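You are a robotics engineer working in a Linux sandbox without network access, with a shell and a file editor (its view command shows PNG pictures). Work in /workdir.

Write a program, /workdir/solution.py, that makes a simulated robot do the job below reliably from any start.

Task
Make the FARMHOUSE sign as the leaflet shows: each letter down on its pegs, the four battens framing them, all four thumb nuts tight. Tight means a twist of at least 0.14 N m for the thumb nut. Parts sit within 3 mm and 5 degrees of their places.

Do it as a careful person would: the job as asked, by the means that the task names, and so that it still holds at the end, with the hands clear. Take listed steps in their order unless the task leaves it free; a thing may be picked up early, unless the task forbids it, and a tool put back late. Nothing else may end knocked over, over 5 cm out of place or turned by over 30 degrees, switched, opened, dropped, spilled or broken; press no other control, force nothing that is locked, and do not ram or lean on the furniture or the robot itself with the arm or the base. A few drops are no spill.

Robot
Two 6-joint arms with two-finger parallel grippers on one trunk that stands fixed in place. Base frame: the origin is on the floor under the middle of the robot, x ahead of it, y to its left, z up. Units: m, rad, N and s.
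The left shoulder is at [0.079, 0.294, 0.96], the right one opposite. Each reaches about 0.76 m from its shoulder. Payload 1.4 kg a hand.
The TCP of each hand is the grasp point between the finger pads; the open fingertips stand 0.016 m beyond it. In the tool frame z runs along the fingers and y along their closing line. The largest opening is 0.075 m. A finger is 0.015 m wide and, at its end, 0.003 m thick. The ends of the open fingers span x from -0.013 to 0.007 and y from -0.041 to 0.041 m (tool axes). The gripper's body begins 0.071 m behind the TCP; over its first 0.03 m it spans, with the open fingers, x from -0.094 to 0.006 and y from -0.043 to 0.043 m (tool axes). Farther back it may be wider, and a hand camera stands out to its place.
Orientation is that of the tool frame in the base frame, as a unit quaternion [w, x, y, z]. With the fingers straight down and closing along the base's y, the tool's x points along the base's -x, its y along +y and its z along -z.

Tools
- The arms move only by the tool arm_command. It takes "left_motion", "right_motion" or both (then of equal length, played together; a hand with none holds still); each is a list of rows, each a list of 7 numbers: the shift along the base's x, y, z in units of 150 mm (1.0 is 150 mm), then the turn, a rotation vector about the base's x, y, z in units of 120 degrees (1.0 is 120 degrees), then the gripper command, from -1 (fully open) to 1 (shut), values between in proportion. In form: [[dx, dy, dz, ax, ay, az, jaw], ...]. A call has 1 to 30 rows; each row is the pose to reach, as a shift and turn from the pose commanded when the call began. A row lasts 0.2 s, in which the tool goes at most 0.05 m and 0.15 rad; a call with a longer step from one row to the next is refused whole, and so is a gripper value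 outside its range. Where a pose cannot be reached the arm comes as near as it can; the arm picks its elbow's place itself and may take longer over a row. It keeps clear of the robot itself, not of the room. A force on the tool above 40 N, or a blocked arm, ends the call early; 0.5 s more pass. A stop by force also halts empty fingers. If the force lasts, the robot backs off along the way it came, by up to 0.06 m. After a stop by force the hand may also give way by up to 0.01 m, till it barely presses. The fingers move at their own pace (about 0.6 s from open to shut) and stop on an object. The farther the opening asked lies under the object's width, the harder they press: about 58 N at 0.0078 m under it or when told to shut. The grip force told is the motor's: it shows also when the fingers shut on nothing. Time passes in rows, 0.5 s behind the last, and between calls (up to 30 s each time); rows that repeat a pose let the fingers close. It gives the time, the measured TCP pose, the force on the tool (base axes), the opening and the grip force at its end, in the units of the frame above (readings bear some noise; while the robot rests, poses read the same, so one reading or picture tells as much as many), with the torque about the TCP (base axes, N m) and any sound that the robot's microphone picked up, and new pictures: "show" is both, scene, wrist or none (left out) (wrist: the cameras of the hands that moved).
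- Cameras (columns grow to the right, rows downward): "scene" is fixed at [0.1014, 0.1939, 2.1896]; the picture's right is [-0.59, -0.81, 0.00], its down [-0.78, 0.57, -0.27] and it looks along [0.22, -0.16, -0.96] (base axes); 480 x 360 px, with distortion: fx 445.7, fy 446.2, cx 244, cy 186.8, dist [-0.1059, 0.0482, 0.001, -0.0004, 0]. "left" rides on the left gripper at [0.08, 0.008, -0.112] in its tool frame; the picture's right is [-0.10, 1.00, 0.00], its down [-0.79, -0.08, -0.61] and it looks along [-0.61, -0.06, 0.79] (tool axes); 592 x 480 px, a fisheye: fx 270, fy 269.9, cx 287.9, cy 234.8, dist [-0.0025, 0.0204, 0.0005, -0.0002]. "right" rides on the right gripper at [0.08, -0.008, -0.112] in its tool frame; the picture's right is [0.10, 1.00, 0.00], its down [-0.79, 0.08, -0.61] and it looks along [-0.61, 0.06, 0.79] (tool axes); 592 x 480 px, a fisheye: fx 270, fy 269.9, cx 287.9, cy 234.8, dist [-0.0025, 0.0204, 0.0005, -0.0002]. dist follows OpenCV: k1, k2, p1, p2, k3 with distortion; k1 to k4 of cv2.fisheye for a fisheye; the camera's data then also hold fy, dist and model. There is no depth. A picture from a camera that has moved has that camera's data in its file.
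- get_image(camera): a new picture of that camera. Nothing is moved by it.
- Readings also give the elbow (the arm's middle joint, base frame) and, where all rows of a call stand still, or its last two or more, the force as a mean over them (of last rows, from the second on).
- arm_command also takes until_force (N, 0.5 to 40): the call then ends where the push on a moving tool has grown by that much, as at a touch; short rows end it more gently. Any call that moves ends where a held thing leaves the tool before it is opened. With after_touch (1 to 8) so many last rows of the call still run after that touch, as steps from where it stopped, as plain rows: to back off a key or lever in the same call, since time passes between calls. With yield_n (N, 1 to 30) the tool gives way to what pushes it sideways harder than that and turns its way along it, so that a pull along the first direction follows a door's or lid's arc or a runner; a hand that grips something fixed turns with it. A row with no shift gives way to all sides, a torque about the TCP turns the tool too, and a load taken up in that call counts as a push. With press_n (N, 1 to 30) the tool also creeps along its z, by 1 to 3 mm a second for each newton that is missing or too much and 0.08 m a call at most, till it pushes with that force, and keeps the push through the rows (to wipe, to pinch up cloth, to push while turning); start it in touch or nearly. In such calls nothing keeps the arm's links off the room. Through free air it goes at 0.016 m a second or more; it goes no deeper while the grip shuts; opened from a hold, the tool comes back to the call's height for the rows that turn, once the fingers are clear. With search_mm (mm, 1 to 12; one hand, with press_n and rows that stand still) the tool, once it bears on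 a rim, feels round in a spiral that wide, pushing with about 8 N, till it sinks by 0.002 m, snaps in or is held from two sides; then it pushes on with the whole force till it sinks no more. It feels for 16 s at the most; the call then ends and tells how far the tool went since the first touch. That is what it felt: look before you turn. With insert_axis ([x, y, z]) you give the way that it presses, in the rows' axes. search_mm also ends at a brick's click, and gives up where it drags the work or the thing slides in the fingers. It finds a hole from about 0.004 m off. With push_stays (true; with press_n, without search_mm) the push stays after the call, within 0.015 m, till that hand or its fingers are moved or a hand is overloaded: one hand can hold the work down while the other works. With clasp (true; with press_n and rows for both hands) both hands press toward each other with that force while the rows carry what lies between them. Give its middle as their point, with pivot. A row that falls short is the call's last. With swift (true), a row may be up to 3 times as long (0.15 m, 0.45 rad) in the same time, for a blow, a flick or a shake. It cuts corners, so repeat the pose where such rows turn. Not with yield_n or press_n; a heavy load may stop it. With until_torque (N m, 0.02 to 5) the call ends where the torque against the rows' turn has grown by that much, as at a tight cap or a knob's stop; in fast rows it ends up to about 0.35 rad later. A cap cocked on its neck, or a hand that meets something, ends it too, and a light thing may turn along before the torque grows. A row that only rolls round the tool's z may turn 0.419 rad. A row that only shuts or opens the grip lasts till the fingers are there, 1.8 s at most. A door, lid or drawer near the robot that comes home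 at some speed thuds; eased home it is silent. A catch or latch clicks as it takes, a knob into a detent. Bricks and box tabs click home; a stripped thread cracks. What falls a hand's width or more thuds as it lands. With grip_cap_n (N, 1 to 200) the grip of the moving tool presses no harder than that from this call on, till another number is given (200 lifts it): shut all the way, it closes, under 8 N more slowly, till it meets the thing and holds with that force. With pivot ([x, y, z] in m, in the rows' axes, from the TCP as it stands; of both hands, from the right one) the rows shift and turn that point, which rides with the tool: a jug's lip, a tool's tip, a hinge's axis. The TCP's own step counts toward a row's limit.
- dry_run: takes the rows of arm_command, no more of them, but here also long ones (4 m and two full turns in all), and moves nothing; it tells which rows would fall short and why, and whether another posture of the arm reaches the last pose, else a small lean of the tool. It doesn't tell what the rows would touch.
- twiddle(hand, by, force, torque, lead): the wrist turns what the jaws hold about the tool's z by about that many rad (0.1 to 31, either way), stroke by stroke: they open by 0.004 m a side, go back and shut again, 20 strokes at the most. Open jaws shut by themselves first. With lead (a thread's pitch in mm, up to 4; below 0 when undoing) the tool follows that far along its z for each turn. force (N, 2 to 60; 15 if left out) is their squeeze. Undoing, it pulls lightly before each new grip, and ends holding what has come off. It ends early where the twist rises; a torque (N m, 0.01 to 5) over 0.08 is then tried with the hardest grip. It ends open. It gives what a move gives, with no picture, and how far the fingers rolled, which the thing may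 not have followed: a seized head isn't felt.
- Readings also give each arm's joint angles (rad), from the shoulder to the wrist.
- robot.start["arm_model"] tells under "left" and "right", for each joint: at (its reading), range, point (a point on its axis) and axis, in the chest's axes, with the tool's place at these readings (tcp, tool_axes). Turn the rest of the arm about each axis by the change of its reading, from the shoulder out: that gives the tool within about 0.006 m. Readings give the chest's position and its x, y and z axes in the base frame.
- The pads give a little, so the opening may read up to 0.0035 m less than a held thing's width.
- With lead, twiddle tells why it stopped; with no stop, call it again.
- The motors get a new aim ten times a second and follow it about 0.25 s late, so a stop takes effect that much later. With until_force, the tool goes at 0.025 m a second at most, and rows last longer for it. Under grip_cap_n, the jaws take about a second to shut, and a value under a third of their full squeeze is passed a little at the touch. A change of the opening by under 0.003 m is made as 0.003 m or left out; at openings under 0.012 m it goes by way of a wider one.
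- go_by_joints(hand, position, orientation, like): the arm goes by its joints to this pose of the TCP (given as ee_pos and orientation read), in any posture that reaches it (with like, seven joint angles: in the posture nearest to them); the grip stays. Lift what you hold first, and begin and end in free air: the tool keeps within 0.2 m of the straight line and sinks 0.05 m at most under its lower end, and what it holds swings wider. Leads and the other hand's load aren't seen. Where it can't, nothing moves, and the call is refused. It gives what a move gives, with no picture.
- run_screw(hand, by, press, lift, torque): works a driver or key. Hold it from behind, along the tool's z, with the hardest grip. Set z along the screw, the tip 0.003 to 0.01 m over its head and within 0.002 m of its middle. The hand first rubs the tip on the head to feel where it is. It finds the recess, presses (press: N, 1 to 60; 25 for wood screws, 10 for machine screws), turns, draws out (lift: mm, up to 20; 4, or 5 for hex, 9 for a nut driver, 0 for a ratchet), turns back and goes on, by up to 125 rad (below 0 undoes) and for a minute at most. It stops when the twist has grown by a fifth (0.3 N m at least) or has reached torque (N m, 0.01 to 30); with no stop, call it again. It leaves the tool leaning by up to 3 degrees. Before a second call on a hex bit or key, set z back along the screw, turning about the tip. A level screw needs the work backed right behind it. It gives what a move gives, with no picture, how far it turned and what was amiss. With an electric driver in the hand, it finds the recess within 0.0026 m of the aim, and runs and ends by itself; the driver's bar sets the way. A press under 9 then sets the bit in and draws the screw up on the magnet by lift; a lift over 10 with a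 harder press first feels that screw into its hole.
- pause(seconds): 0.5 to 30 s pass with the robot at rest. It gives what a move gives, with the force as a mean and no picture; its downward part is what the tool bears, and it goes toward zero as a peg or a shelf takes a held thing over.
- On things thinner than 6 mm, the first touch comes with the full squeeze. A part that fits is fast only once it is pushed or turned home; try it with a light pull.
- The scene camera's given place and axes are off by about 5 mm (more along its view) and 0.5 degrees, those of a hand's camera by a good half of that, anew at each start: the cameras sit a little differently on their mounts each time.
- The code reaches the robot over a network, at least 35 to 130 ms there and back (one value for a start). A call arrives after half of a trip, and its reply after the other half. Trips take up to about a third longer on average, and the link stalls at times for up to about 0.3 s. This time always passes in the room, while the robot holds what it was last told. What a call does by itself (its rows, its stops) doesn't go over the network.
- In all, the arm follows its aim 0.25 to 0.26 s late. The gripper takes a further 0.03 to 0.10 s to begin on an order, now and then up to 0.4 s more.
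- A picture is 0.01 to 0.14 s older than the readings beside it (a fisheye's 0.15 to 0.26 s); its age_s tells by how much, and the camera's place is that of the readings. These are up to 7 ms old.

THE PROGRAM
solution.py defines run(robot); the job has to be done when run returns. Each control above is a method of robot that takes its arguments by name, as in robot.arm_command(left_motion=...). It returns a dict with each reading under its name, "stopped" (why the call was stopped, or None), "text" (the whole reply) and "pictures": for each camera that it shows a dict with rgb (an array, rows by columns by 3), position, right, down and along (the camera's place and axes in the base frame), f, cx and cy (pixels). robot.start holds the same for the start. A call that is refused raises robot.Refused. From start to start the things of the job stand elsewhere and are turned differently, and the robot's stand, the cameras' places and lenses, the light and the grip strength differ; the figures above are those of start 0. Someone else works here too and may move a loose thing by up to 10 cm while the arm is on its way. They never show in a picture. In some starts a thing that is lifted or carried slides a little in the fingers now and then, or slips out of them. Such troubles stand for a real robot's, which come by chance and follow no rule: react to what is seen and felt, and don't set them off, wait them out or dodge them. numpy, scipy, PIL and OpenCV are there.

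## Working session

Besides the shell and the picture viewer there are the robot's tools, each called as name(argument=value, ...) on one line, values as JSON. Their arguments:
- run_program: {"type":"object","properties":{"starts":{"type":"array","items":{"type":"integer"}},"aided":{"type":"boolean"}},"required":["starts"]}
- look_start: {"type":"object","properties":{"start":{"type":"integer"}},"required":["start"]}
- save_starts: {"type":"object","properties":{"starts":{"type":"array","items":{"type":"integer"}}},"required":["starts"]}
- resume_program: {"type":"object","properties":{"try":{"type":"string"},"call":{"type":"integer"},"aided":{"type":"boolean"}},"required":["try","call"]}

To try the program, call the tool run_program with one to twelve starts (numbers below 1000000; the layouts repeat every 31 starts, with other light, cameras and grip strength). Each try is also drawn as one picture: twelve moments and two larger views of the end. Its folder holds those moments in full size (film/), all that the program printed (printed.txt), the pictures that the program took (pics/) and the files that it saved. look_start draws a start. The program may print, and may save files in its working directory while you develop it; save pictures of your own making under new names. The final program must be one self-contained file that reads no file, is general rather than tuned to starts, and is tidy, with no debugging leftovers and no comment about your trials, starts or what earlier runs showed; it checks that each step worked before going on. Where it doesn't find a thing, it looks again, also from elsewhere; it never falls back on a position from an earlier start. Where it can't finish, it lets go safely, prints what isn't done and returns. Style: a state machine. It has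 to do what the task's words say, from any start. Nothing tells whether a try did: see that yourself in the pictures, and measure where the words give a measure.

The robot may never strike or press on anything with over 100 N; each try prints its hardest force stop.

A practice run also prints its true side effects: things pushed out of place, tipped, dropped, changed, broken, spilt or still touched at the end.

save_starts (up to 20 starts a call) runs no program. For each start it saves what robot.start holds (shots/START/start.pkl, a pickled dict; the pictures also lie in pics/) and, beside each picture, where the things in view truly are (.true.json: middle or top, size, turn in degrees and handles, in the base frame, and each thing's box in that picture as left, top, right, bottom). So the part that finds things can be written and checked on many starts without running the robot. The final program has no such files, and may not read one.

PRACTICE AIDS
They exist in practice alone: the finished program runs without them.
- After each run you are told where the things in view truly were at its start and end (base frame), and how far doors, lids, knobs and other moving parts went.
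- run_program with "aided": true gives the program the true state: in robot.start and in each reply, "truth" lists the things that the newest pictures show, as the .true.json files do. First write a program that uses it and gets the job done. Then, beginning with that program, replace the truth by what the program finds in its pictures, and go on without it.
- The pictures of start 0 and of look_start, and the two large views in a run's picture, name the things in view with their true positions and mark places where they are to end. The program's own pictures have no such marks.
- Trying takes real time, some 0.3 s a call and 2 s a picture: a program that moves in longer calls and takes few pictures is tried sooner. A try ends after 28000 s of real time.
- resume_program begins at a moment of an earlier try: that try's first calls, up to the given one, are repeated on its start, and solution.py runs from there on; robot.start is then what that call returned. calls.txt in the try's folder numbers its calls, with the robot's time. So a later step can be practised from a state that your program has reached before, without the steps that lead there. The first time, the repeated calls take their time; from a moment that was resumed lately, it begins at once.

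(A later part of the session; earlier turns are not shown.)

View /workdir/v/all0.png

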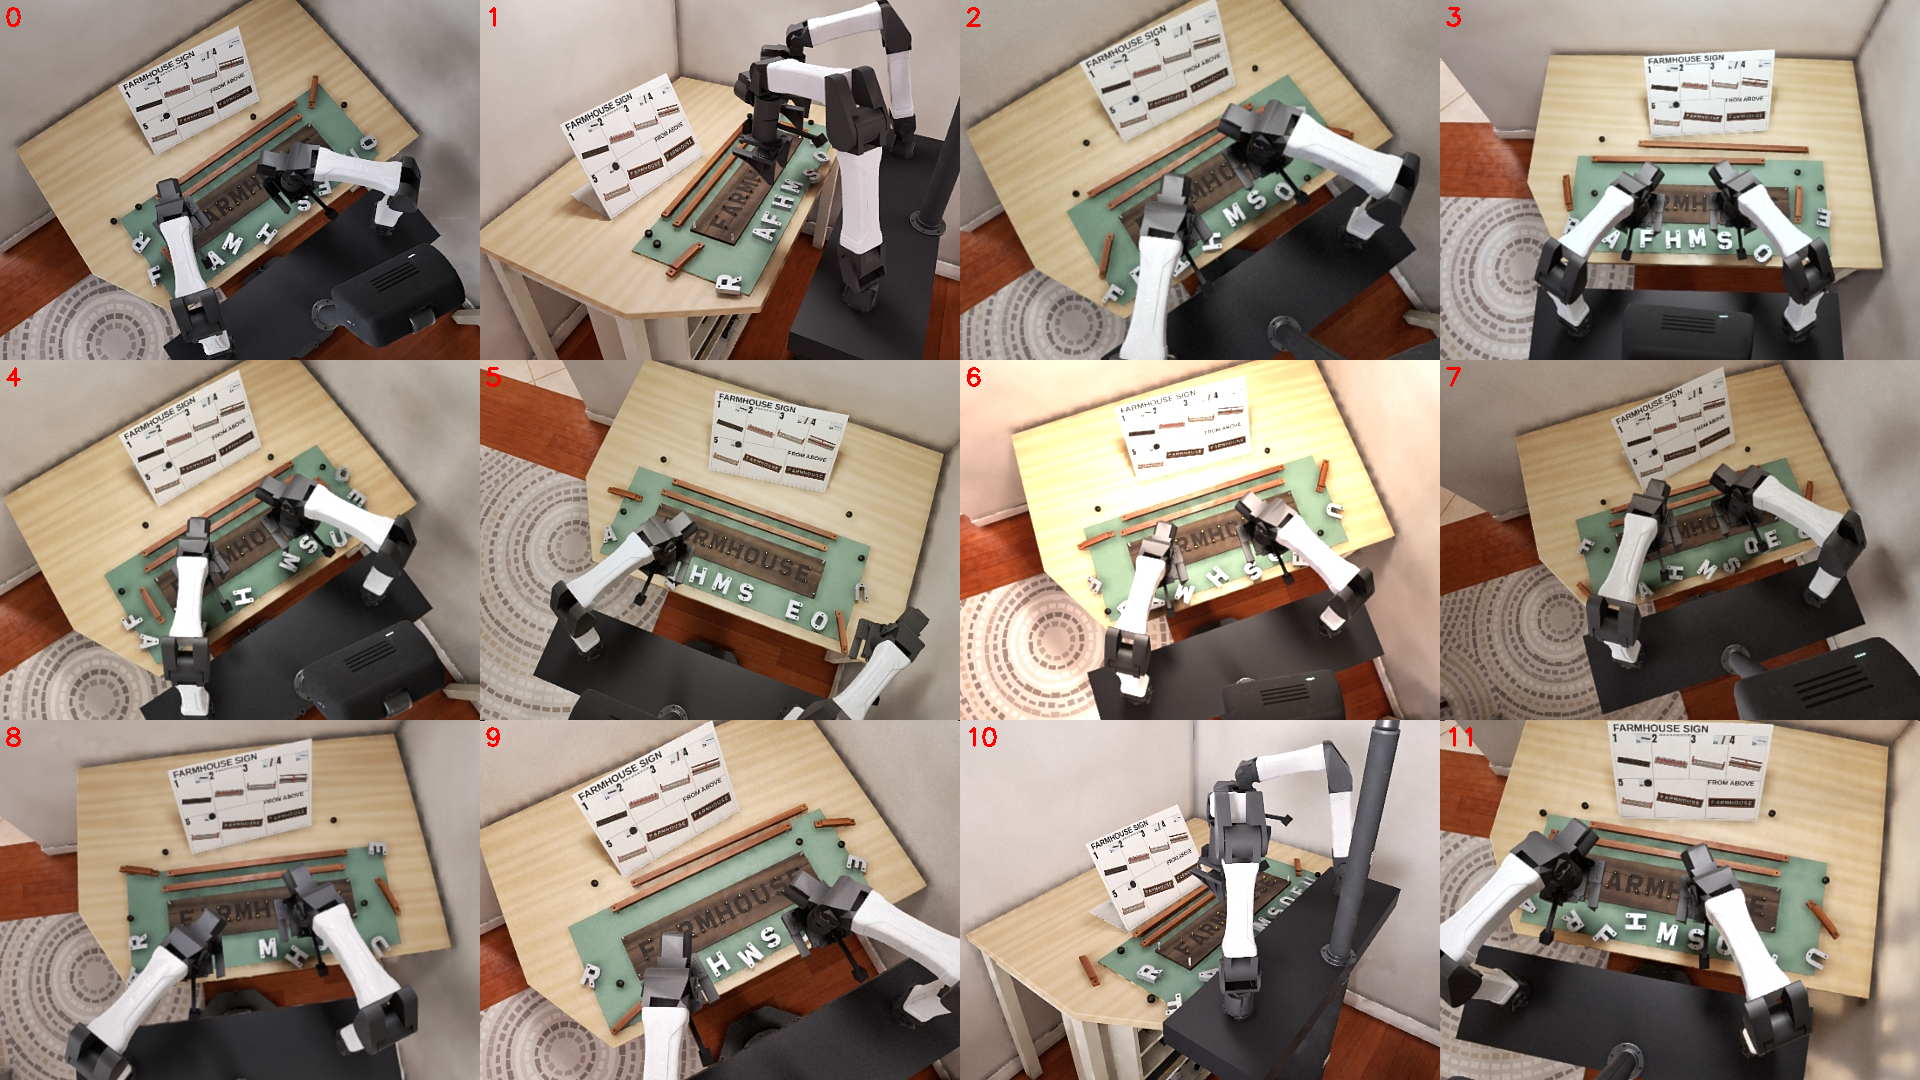

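View /workdir/v/all1.png

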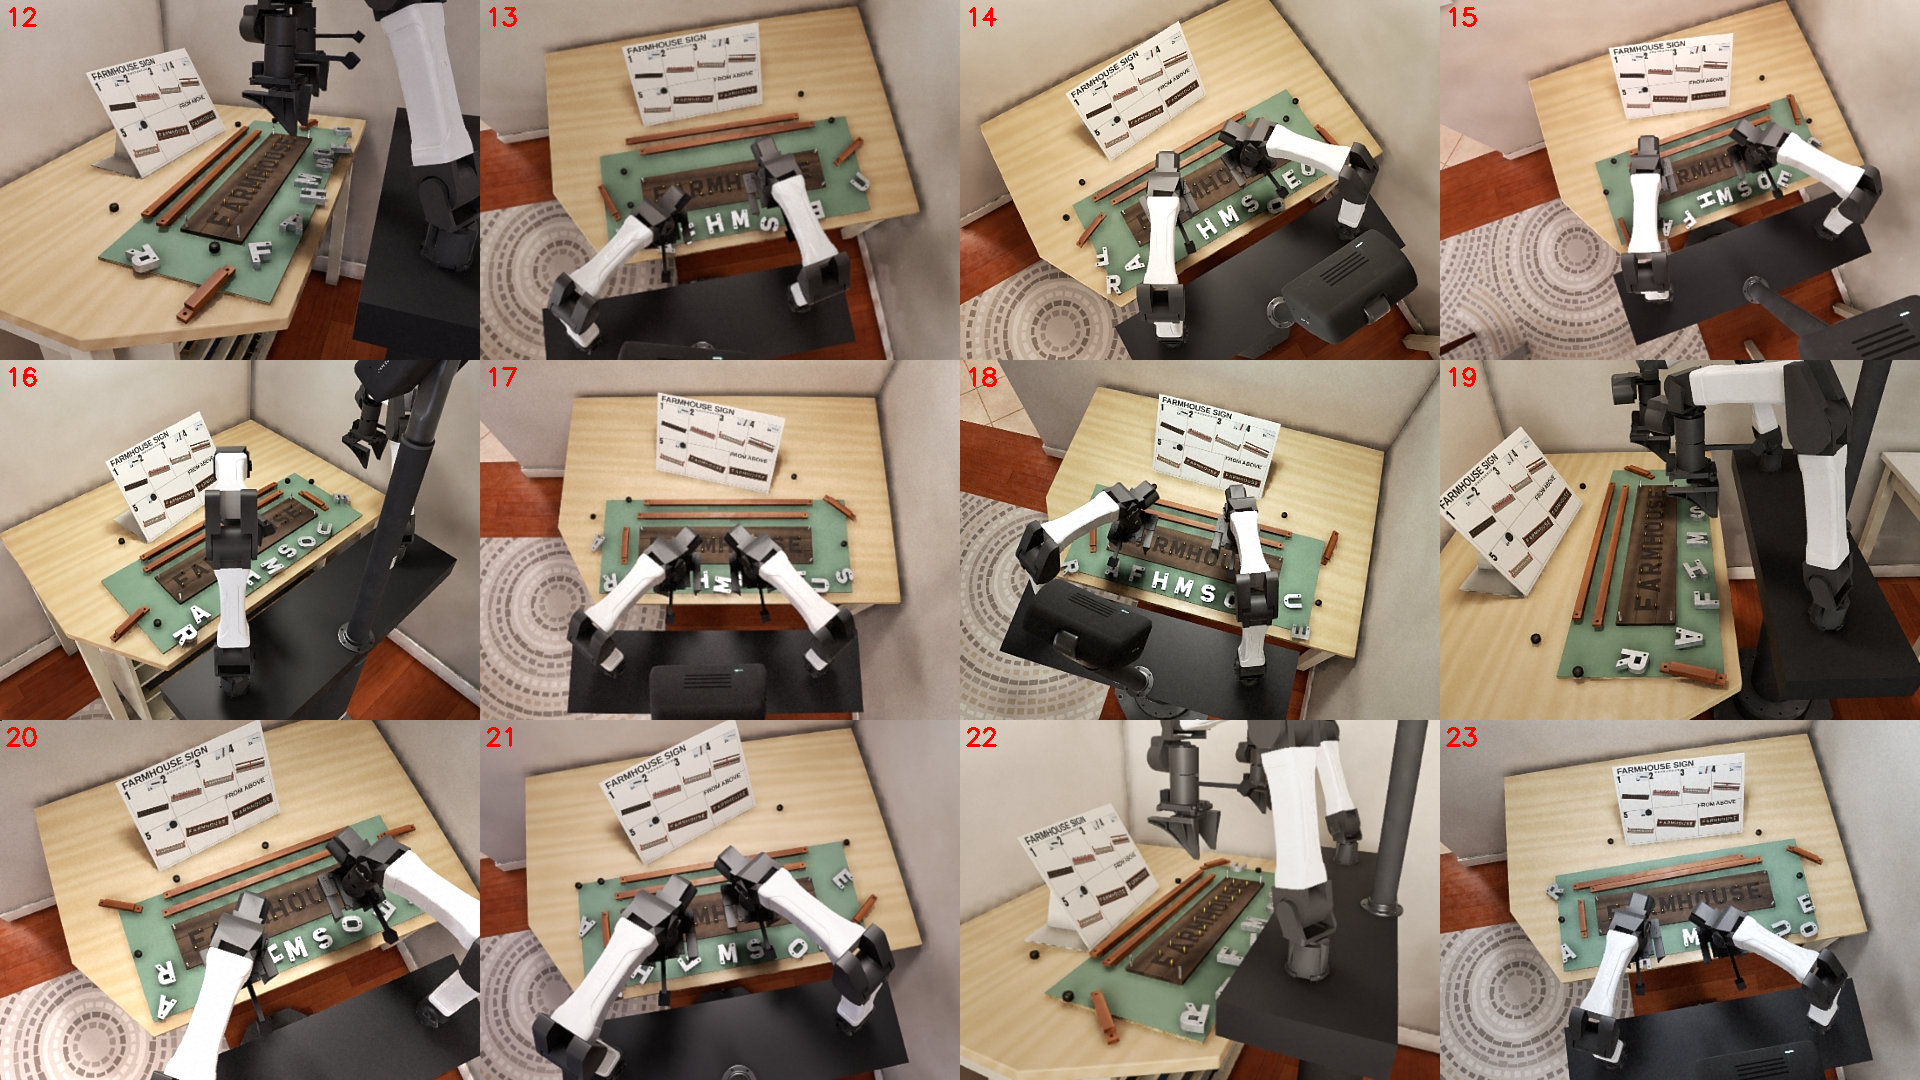

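```bash
cd /workdir; python3 - <<'E'
import json,pickle,numpy as np,cv2
W=np.full((900,1400,3),255,np.uint8)
col={'long':(0,100,200),'short':(0,0,255),'thumb':(0,0,0)}
rng={}
for i in range(31):
    th={}
    for c in ['scene','left','right']:
        for t in json.load(open(f'/workdir/shots/{i}/pics/000_{c}.true.json'))['things']:
            th[(t['name'],tuple(t['centre']))]=t
    for t in th.values():
        x,y,z=t['centre']; n=t['name']
        rng.setdefault(n,[]).append((x,y,t['yaw']))
        p=(int(700-y*1000),int(900-x*1000))
        if n.startswith('tin'): cv2.putText(W,n[4].upper(),p,0,0.5,(200,0,0),1)
        elif n.startswith('thumb'): cv2.circle(W,p,5,(0,0,0),1)
        else:
            a=np.radians(t['yaw']); L=t['size'][0]/2
            q=[(int(700-(y+s*L*np.sin(a))*1000),int(900-(x+s*L*np.cos(a))*1000)) for s in(-1,1)]
            cv2.line(W,q[0],q[1],col[n.split()[0]],1)
    s=pickle.load(open(f'shots/{i}/start.pkl','rb'))
    print(i,s['left_ee_pos'],s['right_ee_pos'],s['pictures']['scene']['position'],s['pictures']['scene']['f'],s['pictures']['left']['f'],s['pictures']['right']['f'],s['pictures']['left']['rgb'].shape)
for n,v in rng.items():
    v=np.array(v); print(n,v.min(0),v.max(0))
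for x in range(0,9): cv2.line(W,(0,900-x*100),(1400,900-x*100),(220,220,220),1)
for y in range(-6,7): cv2.line(W,(700-y*100,0),(700-y*100,900),(220,220,220),1)
cv2.imwrite('v/dist.png',W)
E
```

```text
0 [0.3479, 0.187, 0.9529] [0.2504, -0.1028, 1.0179] [0.1014 0.1939 2.1896] 445.7 270.0 270.0 (480, 592, 3)
1 [0.3197, 0.1109, 0.9732] [0.3461, -0.1916, 0.9527] [0.0622 0.9327 1.59  ] 445.7 270.0 270.0 (480, 592, 3)
2 [0.2567, 0.0875, 1.0183] [0.299, -0.1477, 1.0232] [0.1995 0.0824 1.8485] 366.9 270.0 270.0 (480, 592, 3)
3 [0.3054, 0.1359, 0.953] [0.3112, -0.1192, 0.9529] [-0.0339 -0.0064  2.1448] 445.7 270.0 270.0 (480, 592, 3)
4 [0.3252, 0.0819, 0.953] [0.2876, -0.1691, 0.9997] [0.0956 0.1383 2.1639] 445.7 270.0 270.0 (480, 592, 3)
5 [0.3005, 0.1446, 1.0197] [0.2867, -0.4299, 0.9911] [ 0.1419 -0.1001  2.1784] 445.7 270.0 270.0 (480, 592, 3)
6 [0.3112, 0.1139, 0.9533] [0.294, -0.1582, 1.0228] [0.1081 0.0815 2.2206] 445.7 270.0 270.0 (480, 592, 3)
7 [0.3123, 0.1137, 0.978] [0.3112, -0.1162, 0.9526] [0.1161 0.1129 1.8512] 312.7 270.0 270.0 (480, 592, 3)
8 [0.2666, 0.0503, 0.9551] [0.3379, -0.2062, 0.9523] [ 0.2299 -0.044   1.8692] 358.7 270.0 270.0 (480, 592, 3)
9 [0.2965, 0.1581, 1.01] [0.2911, -0.1609, 0.9737] [0.243  0.1066 1.8665] 401.5 270.0 270.0 (480, 592, 3)
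10 [0.2635, 0.0636, 0.9545] [0.2957, -0.153, 0.973] [-0.2831  0.8934  1.5729] 445.7 270.0 270.0 (480, 592, 3)
11 [0.2888, 0.1672, 0.99] [0.3061, -0.1268, 0.9531] [ 0.1569 -0.0995  1.8745] 401.5 270.0 270.0 (480, 592, 3)
12 [0.3259, 0.0816, 0.9541] [0.3486, -0.1898, 0.953] [0.152  0.8331 1.2072] 416.9 270.0 270.0 (480, 592, 3)
13 [0.2733, 0.0374, 0.9534] [0.302, -0.2534, 1.0095] [ 0.0797 -0.0867  2.1607] 445.7 270.0 270.0 (480, 592, 3)
14 [0.3001, 0.141, 1.0199] [0.3147, -0.1192, 0.9525] [0.0642 0.2133 2.1849] 445.7 270.0 270.0 (480, 592, 3)
15 [0.3458, 0.198, 0.9528] [0.3164, -0.1106, 0.952] [0.21   0.1717 1.8978] 303.9 270.0 270.0 (480, 592, 3)
16 [0.2626, 0.0785, 0.9878] [0.3198, -0.5316, 0.9549] [-0.3145  0.6149  1.7689] 445.7 270.0 270.0 (480, 592, 3)
17 [0.2527, 0.098, 1.0057] [0.2495, -0.1052, 1.0194] [ 0.0176 -0.0142  2.2121] 445.7 270.0 270.0 (480, 592, 3)
18 [0.3083, 0.123, 0.9525] [0.358, -0.1651, 0.9532] [-0.0898 -0.2104  2.1758] 445.7 270.0 270.0 (480, 592, 3)
19 [0.263, 0.0699, 0.9815] [0.3718, -0.2222, 0.9528] [0.3347 0.7843 1.4251] 390.4 270.0 270.0 (480, 592, 3)
20 [0.2617, 0.0892, 1.0193] [0.3395, -0.2009, 0.952] [0.1727 0.1414 1.8515] 404.9 270.0 270.0 (480, 592, 3)
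21 [0.257, 0.0934, 1.0047] [0.3185, -0.0948, 0.9536] [1.4350e-01 1.5000e-03 1.8391e+00] 371.6 270.0 270.0 (480, 592, 3)
22 [0.303, 0.1377, 0.9899] [0.3424, -0.5058, 0.955] [-0.0067  0.8707  1.2132] 413.0 270.0 270.0 (480, 592, 3)
23 [0.2911, 0.1684, 0.987] [0.2687, -0.0535, 0.9523] [0.0672 0.0984 2.1942] 445.7 270.0 270.0 (480, 592, 3)
24 [0.2981, 0.1511, 0.9972] [0.3389, -0.5074, 0.9544] [0.1503 0.2215 1.8133] 395.6 270.0 270.0 (480, 592, 3)
25 [0.3461, 0.2437, 0.9518] [0.2683, -0.0631, 1.0003] [0.075  0.2097 2.2033] 445.7 270.0 270.0 (480, 592, 3)
26 [0.2646, 0.0537, 0.9548] [0.3504, -0.2363, 0.9525] [ 0.1759 -0.1042  1.9018] 377.0 270.0 270.0 (480, 592, 3)
27 [0.258, 0.0833, 1.0024] [0.3025, -0.1403, 0.9755] [0.149  0.1088 1.829 ] 395.8 270.0 270.0 (480, 592, 3)
28 [0.3186, 0.1093, 0.9524] [0.3285, -0.2227, 0.9516] [0.1816 0.0276 1.828 ] 395.6 270.0 270.0 (480, 592, 3)
29 [0.2513, 0.1028, 1.0119] [0.3012, -0.1415, 1.0162] [0.2514 0.1068 1.8719] 365.7 270.0 270.0 (480, 592, 3)
30 [0.2998, 0.1475, 0.973] [0.312, -0.116, 0.9943] [0.1493 0.0896 1.8539] 362.6 270.0 270.0 (480, 592, 3)
short batten [   0.283   -0.589 -177.   ] [  0.65    0.448 173.   ]
tin f letter [ 2.36e-01 -1.80e-02 -1.55e+02] [  0.472   0.431 179.   ]
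tin a letter [ 2.06e-01  6.60e-02 -1.76e+02] [  0.475   0.437 179.   ]
long batten [  0.474  -0.193 -95.   ] [7.17e-01 8.60e-02 9.10e+01]
tin r letter [   0.235    0.184 -148.   ] [  0.63    0.447 178.   ]
tin h letter [   0.204   -0.218 -178.   ] [  0.392   0.276 158.   ]
tin o letter [   0.231   -0.517 -167.   ] [ 4.43e-01 -1.02e-01  1.79e+02]
tin u letter [   0.242   -0.599 -164.   ] [  0.526  -0.273 177.   ]
tin s letter [   0.213   -0.436 -175.   ] [ 3.92e-01 -6.60e-02  1.12e+02]
tin e letter [   0.2     -0.568 -151.   ] [  0.623  -0.197 171.   ]
tin m letter [   0.242   -0.183 -152.   ] [3.92e-01 8.90e-02 1.74e+02]
thumb nut [   0.302   -0.492 -171.   ] [  0.786   0.442 177.   ]
```

View /workdir/v/dist.png

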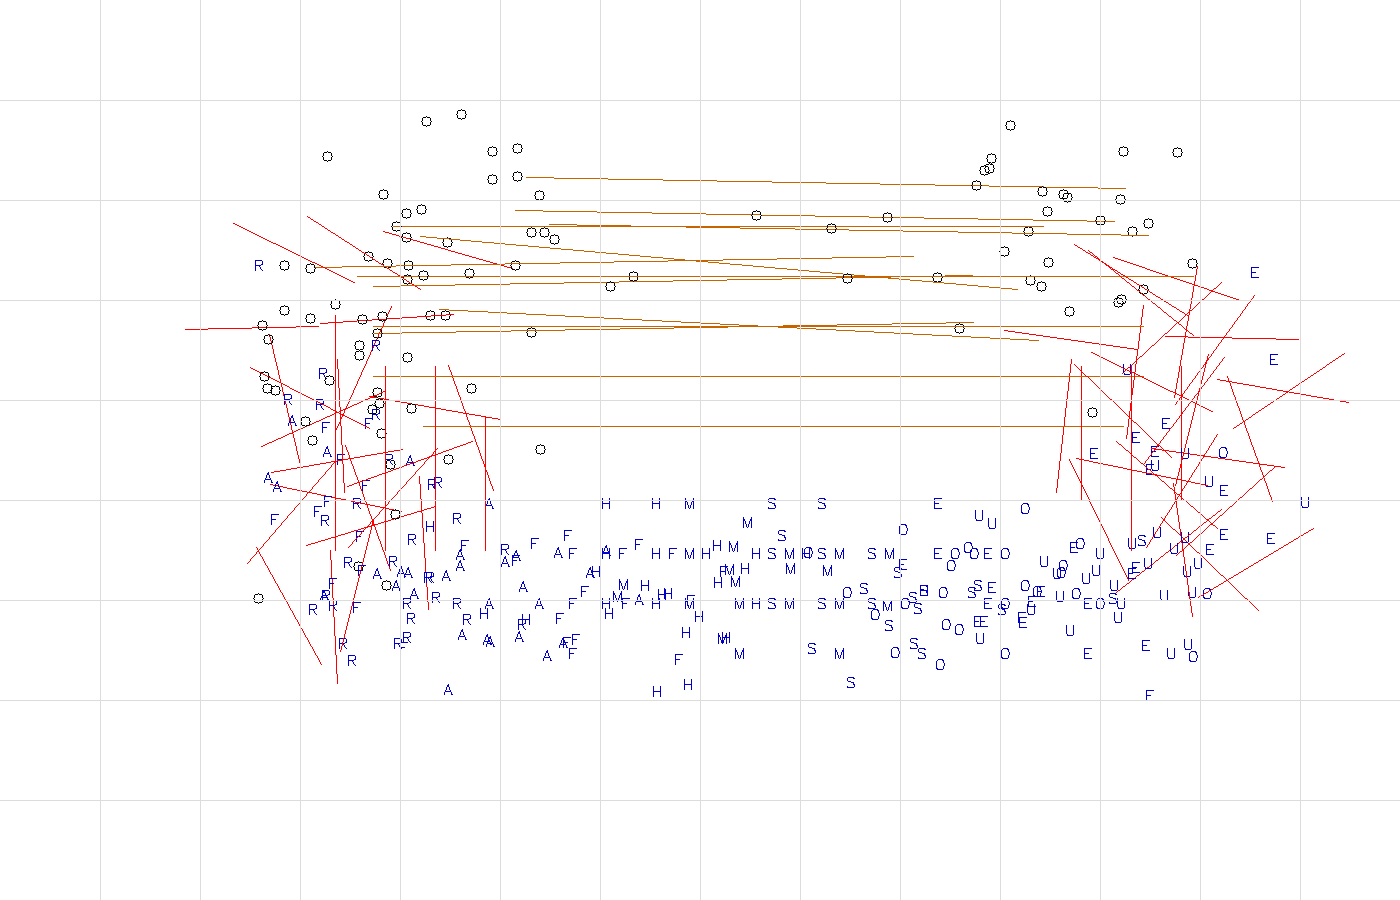

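```bash
cd /workdir; cat > solution.py <<'E'
import numpy as np, time, pickle, os
from scipy.spatial.transform import Rotation as Rot
def quat(q): return Rot.from_quat([q[1],q[2],q[3],q[0]]).as_matrix()
DOWN=np.diag([-1.,1,-1])
def ori(yaw=0,pitch=0): return Rot.from_euler('z',yaw,degrees=True).as_matrix()@Rot.from_euler('y',-pitch,degrees=True).as_matrix()@DOWN
def run(robot):
    s=robot.start
    print(os.getcwd(), os.listdir('.'), [a for a in dir(robot) if not a.startswith('_')])
    print(s.get('truth'))
    cmd={h:[np.array(s[h+'_ee_pos']),quat(s[h+'_orientation'])] for h in('left','right')}
    log=[]
    def go(h,p,R,jaw=-1,show='wrist'):
        p=np.array(p); p0,R0=cmd[h]
        rv=Rot.from_matrix(R@R0.T).as_rotvec()
        n=int(max(2,np.ceil(np.linalg.norm(p-p0)/0.04),np.ceil(np.linalg.norm(rv)/0.14)))
        rows=[[*((p-p0)*k/n/0.15),*(rv*k/n/np.radians(120)),jaw] for k in range(1,n+1)]
        rows=[[float(x) for x in r] for r in rows]
        t=time.time()
        d=robot.dry_run(**{h+'_motion':rows}); print('DRY',d)
        r=robot.arm_command(**{h+'_motion':rows+[rows[-1]]*2},show=show)
        cmd[h]=[p,R]
        print('GO',h,p,'took',round(time.time()-t,2)); print(r['text']); print({k:v for k,v in r.items() if k not in('text','pictures','truth')})
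        print('err',np.array(r[h+'_ee_pos'])-p, np.degrees(Rot.from_matrix(quat(r[h+'_orientation'])@R.T).as_rotvec()))
        log.append(r)
        return r
    go('right',[0.3,-0.35,0.95],ori())
    go('left',[0.55,0.05,0.93],ori(-15,50))
    go('left',[0.66,0.05,0.90],ori(-15,50))
    go('left',[0.66,-0.05,0.90],ori(-25,50))
    go('left',[0.66,-0.13,0.90],ori(-25,50))
    go('left',[0.45,0.15,0.85],ori(0,0))
    go('left',[0.45,0.15,0.80],ori(0,0))
    go('left',[0.45,0.05,0.80],ori(0,0))
    go('left',[0.33,0.13,0.80],ori(0,0))
    go('left',[0.40,0.30,0.80],ori(0,0))
    go('left',[0.58,0.27,0.79],ori(0,10))
    go('left',[0.58,0.27,0.79],ori(0,10),jaw=1)
    go('left',[0.45,0.27,0.90],ori(0,0),jaw=0.2,show='both')
    pickle.dump(log,open('log.pkl','wb'))
E
```

```text
(no output)
```

run_program(starts=[0], aided=true)

```text
start 0: the program ran to its end; ended at 26 s after 26 calls; force stops 0; side effects: none; picture: runs/004_start0/film.png
truly, at the start (base frame, m): short batten middle [0.357, 0.276, 0.747], turned -176.0 degrees; tin f letter middle [0.359, 0.346, 0.747], turned -106.0 degrees; tin a letter middle [0.292, 0.166, 0.746], turned -94.0 degrees; long batten middle [0.574, -0.093, 0.747], turned -90.0 degrees; tin r letter middle [0.481, 0.33, 0.746], turned 19.0 degrees; tin h letter middle [0.258, -0.02, 0.746], turned -164.0 degrees; short batten middle [0.572, -0.472, 0.747], turned -47.0 degrees; tin o letter middle [0.302, -0.501, 0.746], turned -9.0 degrees; tin u letter middle [0.292, -0.415, 0.746], turned -93.0 degrees; long batten middle [0.524, -0.073, 0.747], turned -90.0 degrees; tin s letter middle [0.27, -0.183, 0.746], turned -122.0 degrees; tin e letter middle [0.274, -0.272, 0.746], turned 67.0 degrees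; tin m letter middle [0.299, 0.089, 0.746], turned -152.0 degrees; thumb nut middle [0.585, 0.27, 0.747], turned 115.0 degrees; thumb nut middle [0.623, -0.237, 0.739], turned 11.0 degrees; thumb nut middle [0.596, 0.365, 0.739], turned -70.0 degrees
truly, at the end (base frame, m): short batten middle [0.357, 0.276, 0.747], turned -176.0 degrees; tin f letter middle [0.359, 0.346, 0.747], turned -106.0 degrees; tin a letter middle [0.292, 0.166, 0.746], turned -94.0 degrees; long batten middle [0.574, -0.093, 0.747], turned -90.0 degrees; tin r letter middle [0.481, 0.33, 0.746], turned 19.0 degrees; tin h letter middle [0.258, -0.02, 0.746], turned -164.0 degrees; short batten middle [0.572, -0.472, 0.747], turned -47.0 degrees; tin o letter middle [0.302, -0.501, 0.746], turned -9.0 degrees; tin u letter middle [0.292, -0.415, 0.746], turned -93.0 degrees; long batten middle [0.524, -0.073, 0.747], turned -90.0 degrees; tin s letter middle [0.27, -0.183, 0.746], turned -122.0 degrees; tin e letter middle [0.274, -0.272, 0.746], turned 67.0 degrees; tin m letter middle [0.299, 0.089, 0.746], turned -152.0 degrees; thumb nut middle [0.585, 0.27, 0.747], turned 115.0 degrees; thumb nut middle [0.623, -0.237, 0.739], turned 11.0 degrees; thumb nut middle [0.596, 0.365, 0.739], turned -70.0 degrees
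 'tilt': 0, 'foot_top_z': [0.738, 0.754]}, {'name': 'tin m letter', 'centre': [0.299, 0.089, 0.746], 'size': [0.05, 0.058, 0.016], 'yaw': -152.0, 'tilt': 0, 'foot_top_z': [0.738, 0.754]}, {'name': 'thumb nut', 'centre': [0.585, 0.27, 0.747], 'size': [0.022, 0.022, 0.018], 'yaw': 115.0, 'tilt': 0, 'foot_top_z': [0.738, 0.756]}, {'name': 'thumb nut', 'centre': [0.623, -0.237, 0.739], 'size': [0.022, 0.022, 0.018], 'yaw': 11.0, 'tilt': 0, 'foot_top_z': [0.73, 0.748]}, {'name': 'thumb nut', 'centre': [0.596, 0.365, 0.739], 'size': [0.022, 0.022, 0.018], 'yaw': -70.0, 'tilt': 0, 'foot_top_z': [0.73, 0.748]}], 'pictures': {}}
GO left [0.45 0.27 0.9 ] took 6.16
t: 25.7
left_ee_pos: [0.448, 0.3839, 0.8846]
left_orientation: [-0.01, -0.028, 0.999, 0.022]
left_force: [-0.8, -0.7, -2.5]
left_mean force: [5.62, 0.3, -0.81]
left_moment: [-0.01, -0.16, 0.12]
left_opening: 0.0299
left_grasp_force: 0.0
left_joint angles: [-0.18, 0.719, 0.0, 1.23, 1.206, 1.616, -0.124]
left_elbow: [0.251, 0.335, 1.1591]
right_ee_pos: [0.2962, -0.3486, 0.9543]
right_orientation: [-0.001, 0.005, 1.0, -0.001]
right_force: [-0.3, 1.1, 0.8]
right_mean force: [-1.06, 0.89, 1.36]
right_moment: [0.01, 0.14, -0.06]
right_opening: 0.075
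right_grasp_force: 0.0
right_joint angles: [-0.173, 0.054, 0.0, 1.873, 1.216, 1.573, -0.162]
right_elbow: [0.094, -0.3061, 1.224]
left joints allow a turn about the tool's z of: [1.92, -2.269]
chest position: [-0.0, -0.0, 0.9598]
chest axes: [[1.0, 0.0, 0.0], [0.0, 1.0, 0.0], [0.0, 0.0, 1.0]]
{'stopped': None, 't': 25.7, 'left_ee_pos': [0.448, 0.3839, 0.8846], 'left_orientation': [-0.01, -0.028, 0.999, 0.022], 'left_force': [-0.8, -0.7, -2.5], 'left_mean force': [5.62, 0.3, -0.81], 'left_moment': [-0.01, -0.16, 0.12], 'left_opening': 0.0299, 'left_grasp_force': 0.0, 'left_joint angles': [-0.18, 0.719, 0.0, 1.23, 1.206, 1.616, -0.124], 'left_elbow': [0.251, 0.335, 1.1591], 'right_ee_pos': [0.2962, -0.3486, 0.9543], 'right_orientation': [-0.001, 0.005, 1.0, -0.001], 'right_force': [-0.3, 1.1, 0.8], 'right_mean force': [-1.06, 0.89, 1.36], 'right_moment': [0.01, 0.14, -0.06], 'right_opening': 0.075, 'right_grasp_force': 0.0, 'right_joint angles': [-0.173, 0.054, 0.0, 1.873, 1.216, 1.573, -0.162], 'right_elbow': [0.094, -0.3061, 1.224], "left joints allow a turn about the tool's z of": [1.92, -2.269], 'chest position': [-0.0, -0.0, 0.9598], 'chest axes': [[1.0, 0.0, 0.0], [0.0, 1.0, 0.0], [0.0, 0.0, 1.0]]}
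err [-0.002   0.1139 -0.0154] [2.52238575 1.14653898 3.21030913]
```

```bash
cd /workdir; ls runs/004_start0 runs/004_start0/*/; cat runs/004_start0/calls.txt | cut -c1-300; grep -v "^right\|^chest\|^{" runs/004_start0/printed.txt | cut -c1-700 | head -150
```

```text
runs/004_start0:
calls.txt
film
film.png
log.pkl
pics
printed.txt
solution.py

runs/004_start0/film/:
00_0s.png
01_5s.png
02_5s.png
03_12s.png
04_12s.png
05_17s.png
06_17s.png
07_24s.png
08_24s.png
09_26s.png
10_26s.png
11_26s.png

runs/004_start0/pics/:
000_left.json
000_left.png
000_right.json
000_right.png
000_scene.json
000_scene.png
002_right.json
002_right.png
004_left.json
004_left.png
007_left.json
007_left.png
009_left.json
009_left.png
011_left.json
011_left.png
013_left.json
013_left.png
016_left.json
016_left.png
018_left.json
018_left.png
020_left.json
020_left.png
023_left.json
023_left.png
025_left.json
025_left.png
027_left.json
027_left.png
030_left.json
030_left.png
030_scene.json
030_scene.png
1 0.1 s dry_run
2 2.5 s arm_command
3 2.6 s dry_run
4 5.1 s arm_command
5 5.2 s dry_run
6 6.8 s arm_command
7 7.0 s dry_run
8 8.0 s arm_command
9 8.2 s dry_run
10 9.0 s arm_command
11 9.1 s dry_run
12 12.0 s arm_command
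13 12.1 s dry_run
14 13.5 s arm_command
15 13.6 s dry_run
16 15.3 s arm_command
17 15.4 s dry_run
18 17.2 s arm_command
19 17.4 s dry_run
20 19.4 s arm_command
21 19.5 s dry_run
22 21.6 s arm_command
23 21.7 s dry_run
24 23.5 s arm_command
25 23.7 s dry_run
26 25.7 s arm_command
/workdir/runs/004_start0 ['.link', 'solution.py', 'printed.txt', 'pics'] ['Refused', 'start']
[{'name': 'short batten', 'centre': [0.357, 0.276, 0.747], 'size': [0.134, 0.02, 0.018], 'yaw': -176.0, 'tilt': 0, 'foot_top_z': [0.738, 0.756]}, {'name': 'tin f letter', 'centre': [0.359, 0.346, 0.747], 'size': [0.043, 0.058, 0.016], 'yaw': -106.0, 'tilt': 19, 'foot_top_z': [0.73, 0.764]}, {'name': 'tin a letter', 'centre': [0.292, 0.166, 0.746], 'size': [0.048, 0.058, 0.016], 'yaw': -94.0, 'tilt': 0, 'foot_top_z': [0.738, 0.754]}, {'name': 'long batten', 'centre': [0.574, -0.093, 0.747], 'size': [0.6, 0.02, 0.018], 'yaw': -90.0, 'tilt': 0, 'foot_top_z': [0.738, 0.756]}, {'name': 'tin r letter', 'centre': [0.481, 0.33, 0.746], 'size': [0.046, 0.058, 0.016], 'yaw': 19.0, 'tilt': 0, 'foot_top
DRY {'stopped': None, 'text': 'every row is in reach', 'every row is in reach': '', 'truth': [{'name': 'short batten', 'centre': [0.357, 0.276, 0.747], 'size': [0.134, 0.02, 0.018], 'yaw': -176.0, 'tilt': 0, 'foot_top_z': [0.738, 0.756]}, {'name': 'tin f letter', 'centre': [0.359, 0.346, 0.747], 'size': [0.043, 0.058, 0.016], 'yaw': -106.0, 'tilt': 19, 'foot_top_z': [0.73, 0.764]}, {'name': 'tin a letter', 'centre': [0.292, 0.166, 0.746], 'size': [0.048, 0.058, 0.016], 'yaw': -94.0, 'tilt': 0, 'foot_top_z': [0.738, 0.754]}, {'name': 'long batten', 'centre': [0.574, -0.093, 0.747], 'size': [0.6, 0.02, 0.018], 'yaw': -90.0, 'tilt': 0, 'foot_top_z': [0.738, 0.756]}, {'name': 'tin r letter', 'ce
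GO right [ 0.3  -0.35  0.95] took 4.67
t: 2.5
left_ee_pos: [0.3481, 0.187, 0.9529]
left_orientation: [0.006, 0.006, 1.0, -0.011]
left_force: [0.1, 0.1, -0.5]
left_mean force: [0.23, 0.09, -0.03]
left_moment: [0.04, -0.01, -0.01]
left_opening: 0.075
left_grasp_force: 0.1
left_joint angles: [0.321, 0.288, 0.0, 1.6, 1.234, 1.553, 0.309]
left_elbow: [0.1499, 0.2698, 1.2128]
err [-0.0036  0.0014  0.0058] [-0.11459011 -0.11459011 -0.68754065]
DRY {'stopped': None, 'text': 'every row is in reach', 'every row is in reach': '', 'truth': [{'name': 'short batten', 'centre': [0.357, 0.276, 0.747], 'size': [0.134, 0.02, 0.018], 'yaw': -176.0, 'tilt': 0, 'foot_top_z': [0.738, 0.756]}, {'name': 'tin f letter', 'centre': [0.359, 0.346, 0.747], 'size': [0.043, 0.058, 0.016], 'yaw': -106.0, 'tilt': 19, 'foot_top_z': [0.73, 0.764]}, {'name': 'tin a letter', 'centre': [0.292, 0.166, 0.746], 'size': [0.048, 0.058, 0.016], 'yaw': -94.0, 'tilt': 0, 'foot_top_z': [0.738, 0.754]}, {'name': 'long batten', 'centre': [0.574, -0.093, 0.747], 'size': [0.6, 0.02, 0.018], 'yaw': -90.0, 'tilt': 0, 'foot_top_z': [0.738, 0.756]}, {'name': 'tin r letter', 'ce
GO left [0.55 0.05 0.93] took 3.18
t: 5.1
left_ee_pos: [0.5394, 0.0548, 0.9277]
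left_orientation: [0.402, 0.114, 0.906, -0.06]
left_force: [-6.4, 4.8, -0.6]
left_mean force: [-6.77, 4.58, -1.17]
left_moment: [-0.03, 0.19, 0.0]
left_opening: 0.075
left_grasp_force: 0.1
left_joint angles: [0.513, 0.511, 0.0, 1.573, 0.234, 1.749, 0.185]
left_elbow: [0.1898, 0.2269, 1.19]
left joints allow a turn about the tool's z of: [2.269, -1.92]
err [-0.0106  0.0048 -0.0023] [-0.42706924  2.20215462  0.20374983]
DRY {'stopped': None, 'text': 'every row is in reach', 'every row is in reach': '', 'truth': [{'name': 'short batten', 'centre': [0.357, 0.276, 0.747], 'size': [0.134, 0.02, 0.018], 'yaw': -176.0, 'tilt': 0, 'foot_top_z': [0.738, 0.756]}, {'name': 'tin f letter', 'centre': [0.359, 0.346, 0.747], 'size': [0.043, 0.058, 0.016], 'yaw': -106.0, 'tilt': 19, 'foot_top_z': [0.73, 0.764]}, {'name': 'tin a letter', 'centre': [0.292, 0.166, 0.746], 'size': [0.048, 0.058, 0.016], 'yaw': -94.0, 'tilt': 0, 'foot_top_z': [0.738, 0.754]}, {'name': 'long batten', 'centre': [0.574, -0.093, 0.747], 'size': [0.6, 0.02, 0.018], 'yaw': -90.0, 'tilt': 0, 'foot_top_z': [0.738, 0.756]}, {'name': 'tin r letter', 'ce
GO left [0.66 0.05 0.9 ] took 2.79
t: 6.8
left_ee_pos: [0.6624, 0.0502, 0.916]
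left_orientation: [0.436, 0.104, 0.892, -0.055]
left_force: [-11.3, 5.3, -2.1]
left_mean force: [-11.23, 4.79, -1.3]
left_moment: [-0.03, -0.17, 0.15]
left_opening: 0.075
left_grasp_force: 0.0
left_joint angles: [0.421, 0.977, 0.0, 0.867, 0.393, 1.71, 0.12]
left_elbow: [0.2782, 0.2019, 1.1068]
left joints allow a turn about the tool's z of: [2.094, -1.92]
err [0.0024 0.0002 0.016 ] [-0.94181075 -1.97725442  1.4989484 ]
DRY {'stopped': None, 'text': 'left hand would fall short: row 2, 3 (row 2: the arm is stretched; short by 0.007 m and 0.017 rad; no clear posture reaches the last pose from here; it does with the tool turned by [-0.227, -0.471, 0.0] rad about the base axes)', 'left hand would fall short': 'row 2, 3 (row 2: the arm is stretched; short by 0.007 m and 0.017 rad; no clear posture reaches the last pose from here; it does with the tool turned by [-0.227, -0.471, 0.0] rad about the base axes)', 'truth': [{'name': 'short batten', 'centre': [0.357, 0.276, 0.747], 'size': [0.134, 0.02, 0.018], 'yaw': -176.0, 'tilt': 0, 'foot_top_z': [0.738, 0.756]}, {'name': 'tin f letter', 'centre': [0.359, 0.346, 0
GO left [ 0.66 -0.05  0.9 ] took 2.47
t: 8.0
left_ee_pos: [0.6656, -0.0141, 0.9181]
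left_orientation: [0.441, 0.152, 0.881, -0.083]
left_force: [-5.2, 2.6, 0.2]
left_moment: [-0.02, -0.16, 0.24]
left_opening: 0.075
left_grasp_force: 0.0
left_joint angles: [0.501, 1.248, 0.0, 0.351, 0.618, 1.686, 0.101]
left_elbow: [0.2969, 0.1701, 1.044]
left hand out of reach, approached as far as the arm can: row 2 (row 2: the arm is stretched; short by 0.007 m and 0.017 rad)
left joints allow a turn about the tool's z of: [0.698, -0.349]
err [0.0056 0.0359 0.0181] [-1.90777625 -2.78832379  5.09065818]
DRY {'stopped': None, 'text': 'left hand would fall short: row 1, 2 (row 1: the arm is stretched; short by 0.038 m and 0.0 rad; no clear posture reaches the last pose from here; it does with the tool turned by [-0.192, -0.489, 0.0] rad about the base axes)', 'left hand would fall short': 'row 1, 2 (row 1: the arm is stretched; short by 0.038 m and 0.0 rad; no clear posture reaches the last pose from here; it does with the tool turned by [-0.192, -0.489, 0.0] rad about the base axes)', 'truth': [{'name': 'short batten', 'centre': [0.357, 0.276, 0.747], 'size': [0.134, 0.02, 0.018], 'yaw': -176.0, 'tilt': 0, 'foot_top_z': [0.738, 0.756]}, {'name': 'tin f letter', 'centre': [0.359, 0.346, 0.747
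GO left [ 0.66 -0.13  0.9 ] took 2.24
t: 9.0
left_ee_pos: [0.6616, -0.0127, 0.9057]
left_orientation: [0.425, 0.157, 0.888, -0.077]
left_force: [1.4, -1.3, -0.6]
left_moment: [-0.02, 0.04, 0.09]
left_opening: 0.075
left_grasp_force: 0.1
left_joint angles: [0.501, 1.295, 0.0, 0.279, 0.679, 1.684, 0.098]
left_elbow: [0.2999, 0.168, 1.032]
left hand out of reach, approached as far as the arm can: row 1 (row 1: the arm is stretched; short by 0.038 m and 0.0 rad)
left joints allow a turn about the tool's z of: [2.094, -1.92]
err [0.0016 0.1173 0.0057] [-0.62996736 -1.02236262  4.85837581]
DRY {'stopped': None, 'text': 'every row is in reach', 'every row is in reach': '', 'truth': [{'name': 'short batten', 'centre': [0.357, 0.276, 0.747], 'size': [0.134, 0.02, 0.018], 'yaw': -176.0, 'tilt': 0, 'foot_top_z': [0.738, 0.756]}, {'name': 'tin f letter', 'centre': [0.359, 0.346, 0.747], 'size': [0.043, 0.058, 0.016], 'yaw': -106.0, 'tilt': 19, 'foot_top_z': [0.73, 0.764]}, {'name': 'tin a letter', 'centre': [0.292, 0.166, 0.746], 'size': [0.048, 0.058, 0.016], 'yaw': -94.0, 'tilt': 0, 'foot_top_z': [0.738, 0.754]}, {'name': 'long batten', 'centre': [0.574, -0.093, 0.747], 'size': [0.6, 0.02, 0.018], 'yaw': -90.0, 'tilt': 0, 'foot_top_z': [0.738, 0.756]}, {'name': 'tin r letter', 'ce
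GO left [0.45 0.15 0.85] took 4.74
t: 12.0
left_ee_pos: [0.4419, 0.2683, 0.8329]
left_orientation: [-0.019, -0.03, 0.999, 0.034]
left_force: [-1.5, 0.4, -3.2]
left_mean force: [3.67, -0.44, -2.76]
left_moment: [0.03, -0.1, 0.09]
left_opening: 0.075
left_grasp_force: 0.1
left_joint angles: [0.093, 0.747, 0.0, 1.398, 1.042, 1.635, 0.154]
left_elbow: [0.2579, 0.282, 1.1539]
left joints allow a turn about the tool's z of: [2.269, -1.92]
err [-0.0081  0.1183 -0.0171] [3.89686918 2.17766219 3.43841398]
DRY {'stopped': None, 'text': 'every row is in reach', 'every row is in reach': '', 'truth': [{'name': 'short batten', 'centre': [0.357, 0.276, 0.747], 'size': [0.134, 0.02, 0.018], 'yaw': -176.0, 'tilt': 0, 'foot_top_z': [0.738, 0.756]}, {'name': 'tin f letter', 'centre': [0.359, 0.346, 0.747], 'size': [0.043, 0.058, 0.016], 'yaw': -106.0, 'tilt': 19, 'foot_top_z': [0.73, 0.764]}, {'name': 'tin a letter', 'centre': [0.292, 0.166, 0.746], 'size': [0.048, 0.058, 0.016], 'yaw': -94.0, 'tilt': 0, 'foot_top_z': [0.738, 0.754]}, {'name': 'long batten', 'centre': [0.574, -0.093, 0.747], 'size': [0.6, 0.02, 0.018], 'yaw': -90.0, 'tilt': 0, 'foot_top_z': [0.738, 0.756]}, {'name': 'tin r letter', 'ce
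GO left [0.45 0.15 0.8 ] took 3.78
t: 13.5
left_ee_pos: [0.4512, 0.2681, 0.8117]
left_orientation: [0.005, -0.03, 0.999, 0.032]
left_force: [0.2, 0.2, 3.2]
left_mean force: [0.53, -0.35, 2.87]
left_moment: [0.05, 0.1, 0.12]
left_opening: 0.075
left_grasp_force: 0.1
left_joint angles: [0.091, 0.764, 0.0, 1.445, 0.929, 1.635, 0.152]
left_elbow: [0.2619, 0.281, 1.15]
left joints allow a turn about the tool's z of: [2.269, -1.92]
err [0.0012 0.1181 0.0117] [ 3.66821384 -0.57315841  3.43895048]
DRY {'stopped': None, 'text': 'every row is in reach', 'every row is in reach': '', 'truth': [{'name': 'short batten', 'centre': [0.357, 0.276, 0.747], 'size': [0.134, 0.02, 0.018], 'yaw': -176.0, 'tilt': 0, 'foot_top_z': [0.738, 0.756]}, {'name': 'tin f letter', 'centre': [0.359, 0.346, 0.747], 'size': [0.043, 0.058, 0.016], 'yaw': -106.0, 'tilt': 19, 'foot_top_z': [0.73, 0.764]}, {'name': 'tin a letter', 'centre': [0.292, 0.166, 0.746], 'size': [0.048, 0.058, 0.016], 'yaw': -94.0, 'tilt': 0, 'foot_top_z': [0.738, 0.754]}, {'name': 'long batten', 'centre': [0.574, -0.093, 0.747], 'size': [0.6, 0.02, 0.018], 'yaw': -90.0, 'tilt': 0, 'foot_top_z': [0.738, 0.756]}, {'name': 'tin r letter', 'ce
GO left [0.45 0.05 0.8 ] took 3.48
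t: 15.3
left_ee_pos: [0.4516, 0.1682, 0.806]
left_orientation: [0.015, -0.014, 0.999, 0.027]
left_force: [-9.2, 4.0, 0.6]
left_mean force: [-9.03, 2.95, 0.48]
left_moment: [0.03, -0.11, -0.06]
left_opening: 0.075
left_grasp_force: 0.0
left_joint angles: [0.314, 0.838, 0.0, 1.335, 0.958, 1.632, 0.34]
left_elbow: [0.266, 0.2329, 1.137]
left joints allow a turn about the tool's z of: [2.443, -1.745]
err [0.0016 0.1182 0.006 ] [ 3.0958804  -1.71993355  1.60527132]
DRY {'stopped': None, 'text': 'every row is in reach', 'every row is in reach': '', 'truth': [{'name': 'short batten', 'centre': [0.357, 0.276, 0.747], 'size': [0.134, 0.02, 0.018], 'yaw': -176.0, 'tilt': 0, 'foot_top_z': [0.738, 0.756]}, {'name': 'tin f letter', 'centre': [0.359, 0.346, 0.747], 'size': [0.043, 0.058, 0.016], 'yaw': -106.0, 'tilt': 19, 'foot_top_z': [0.73, 0.764]}, {'name': 'tin a letter', 'centre': [0.292, 0.166, 0.746], 'size': [0.048, 0.058, 0.016], 'yaw': -94.0, 'tilt': 0, 'foot_top_z': [0.738, 0.754]}, {'name': 'long batten', 'centre': [0.574, -0.093, 0.747], 'size': [0.6, 0.02, 0.018], 'yaw': -90.0, 'tilt': 0, 'foot_top_z': [0.738, 0.756]}, {'name': 'tin r letter', 'ce
GO left [0.33 0.13 0.8 ] took 3.81
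t: 17.2
left_ee_pos: [0.324, 0.2486, 0.7958]
left_orientation: [-0.02, -0.027, 0.999, 0.037]
left_force: [5.6, -3.3, -2.0]
left_mean force: [4.94, -1.65, -2.25]
left_moment: [0.07, 0.13, 0.05]
left_opening: 0.075
left_grasp_force: 0.1
left_joint angles: [0.19, 0.445, 0.0, 2.077, 0.674, 1.634, 0.248]
left_elbow: [0.191, 0.275, 1.1982]
left joints allow a turn about the tool's z of: [2.443, -1.92]
err [-0.006   0.1186 -0.0042] [4.2405961  2.29221411 3.09448904]
DRY {'stopped': None, 'text': 'every row is in reach', 'every row is in reach': '', 'truth': [{'name': 'short batten', 'centre': [0.357, 0.276, 0.747], 'size': [0.134, 0.02, 0.018], 'yaw': -176.0, 'tilt': 0, 'foot_top_z': [0.738, 0.756]}, {'name': 'tin f letter', 'centre': [0.359, 0.346, 0.747], 'size': [0.043, 0.058, 0.016], 'yaw': -106.0, 'tilt': 19, 'foot_top_z': [0.73, 0.764]}, {'name': 'tin a letter', 'centre': [0.292, 0.166, 0.746], 'size': [0.048, 0.058, 0.016], 'yaw': -94.0, 'tilt': 0, 'foot_top_z': [0.738, 0.754]}, {'name': 'long batten', 'centre': [0.574, -0.093, 0.747], 'size': [0.6, 0.02, 0.018], 'yaw': -90.0, 'tilt': 0, 'foot_top_z': [0.738, 0.756]}, {'name': 'tin r letter', 'ce
GO left [0.4 0.3 0.8] took 5.0
t: 19.4
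left_ee_pos: [0.4007, 0.4208, 0.8035]
left_orientation: [0.014, -0.032, 0.999, 0.038]
left_force: [-7.6, -1.4, 0.4]
left_mean force: [-6.97, -2.01, 0.92]
left_moment: [0.06, -0.12, 0.1]
left_opening: 0.075
left_grasp_force: 0.1
left_joint angles: [-0.284, 0.632, 0.0, 1.712, 0.752, 1.637, -0.222]
left_elbow: [0.2287, 0.3491, 1.173]
left joints allow a turn about the tool's z of: [1.745, -2.269]
err [0.0007 0.1208 0.0035] [ 4.35496588 -1.60446111  3.66733969]
DRY {'stopped': None, 'text': 'every row is in reach', 'every row is in reach': '', 'truth': [{'name': 'short batten', 'centre': [0.357, 0.276, 0.747], 'size': [0.134, 0.02, 0.018], 'yaw': -176.0, 'tilt': 0, 'foot_top_z': [0.738, 0.756]}, {'name': 'tin f letter', 'centre': [0.359, 0.346, 0.747], 'size': [0.043, 0.058, 0.016], 'yaw': -106.0, 'tilt': 19, 'foot_top_z': [0.73, 0.764]}, {'name': 'tin a letter', 'centre': [0.292, 0.166, 0.746], 'size': [0.048, 0.058, 0.016], 'yaw': -94.0, 'tilt': 0, 'foot_top_z': [0.738, 0.754]}, {'name': 'long batten', 'centre': [0.574, -0.093, 0.747], 'size': [0.6, 0.02, 0.018], 'yaw': -90.0, 'tilt': 0, 'foot_top_z': [0.738, 0.756]}, {'name': 'tin r letter', 'ce
GO left [0.58 0.27 0.79] took 4.06
t: 21.6
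left_ee_pos: [0.582, 0.3926, 0.7923]
left_orientation: [0.091, -0.019, 0.995, 0.034]
left_force: [5.4, 1.1, 0.4]
left_mean force: [-5.49, -0.63, 0.5]
left_moment: [0.13, 0.01, -0.07]
left_opening: 0.075
```

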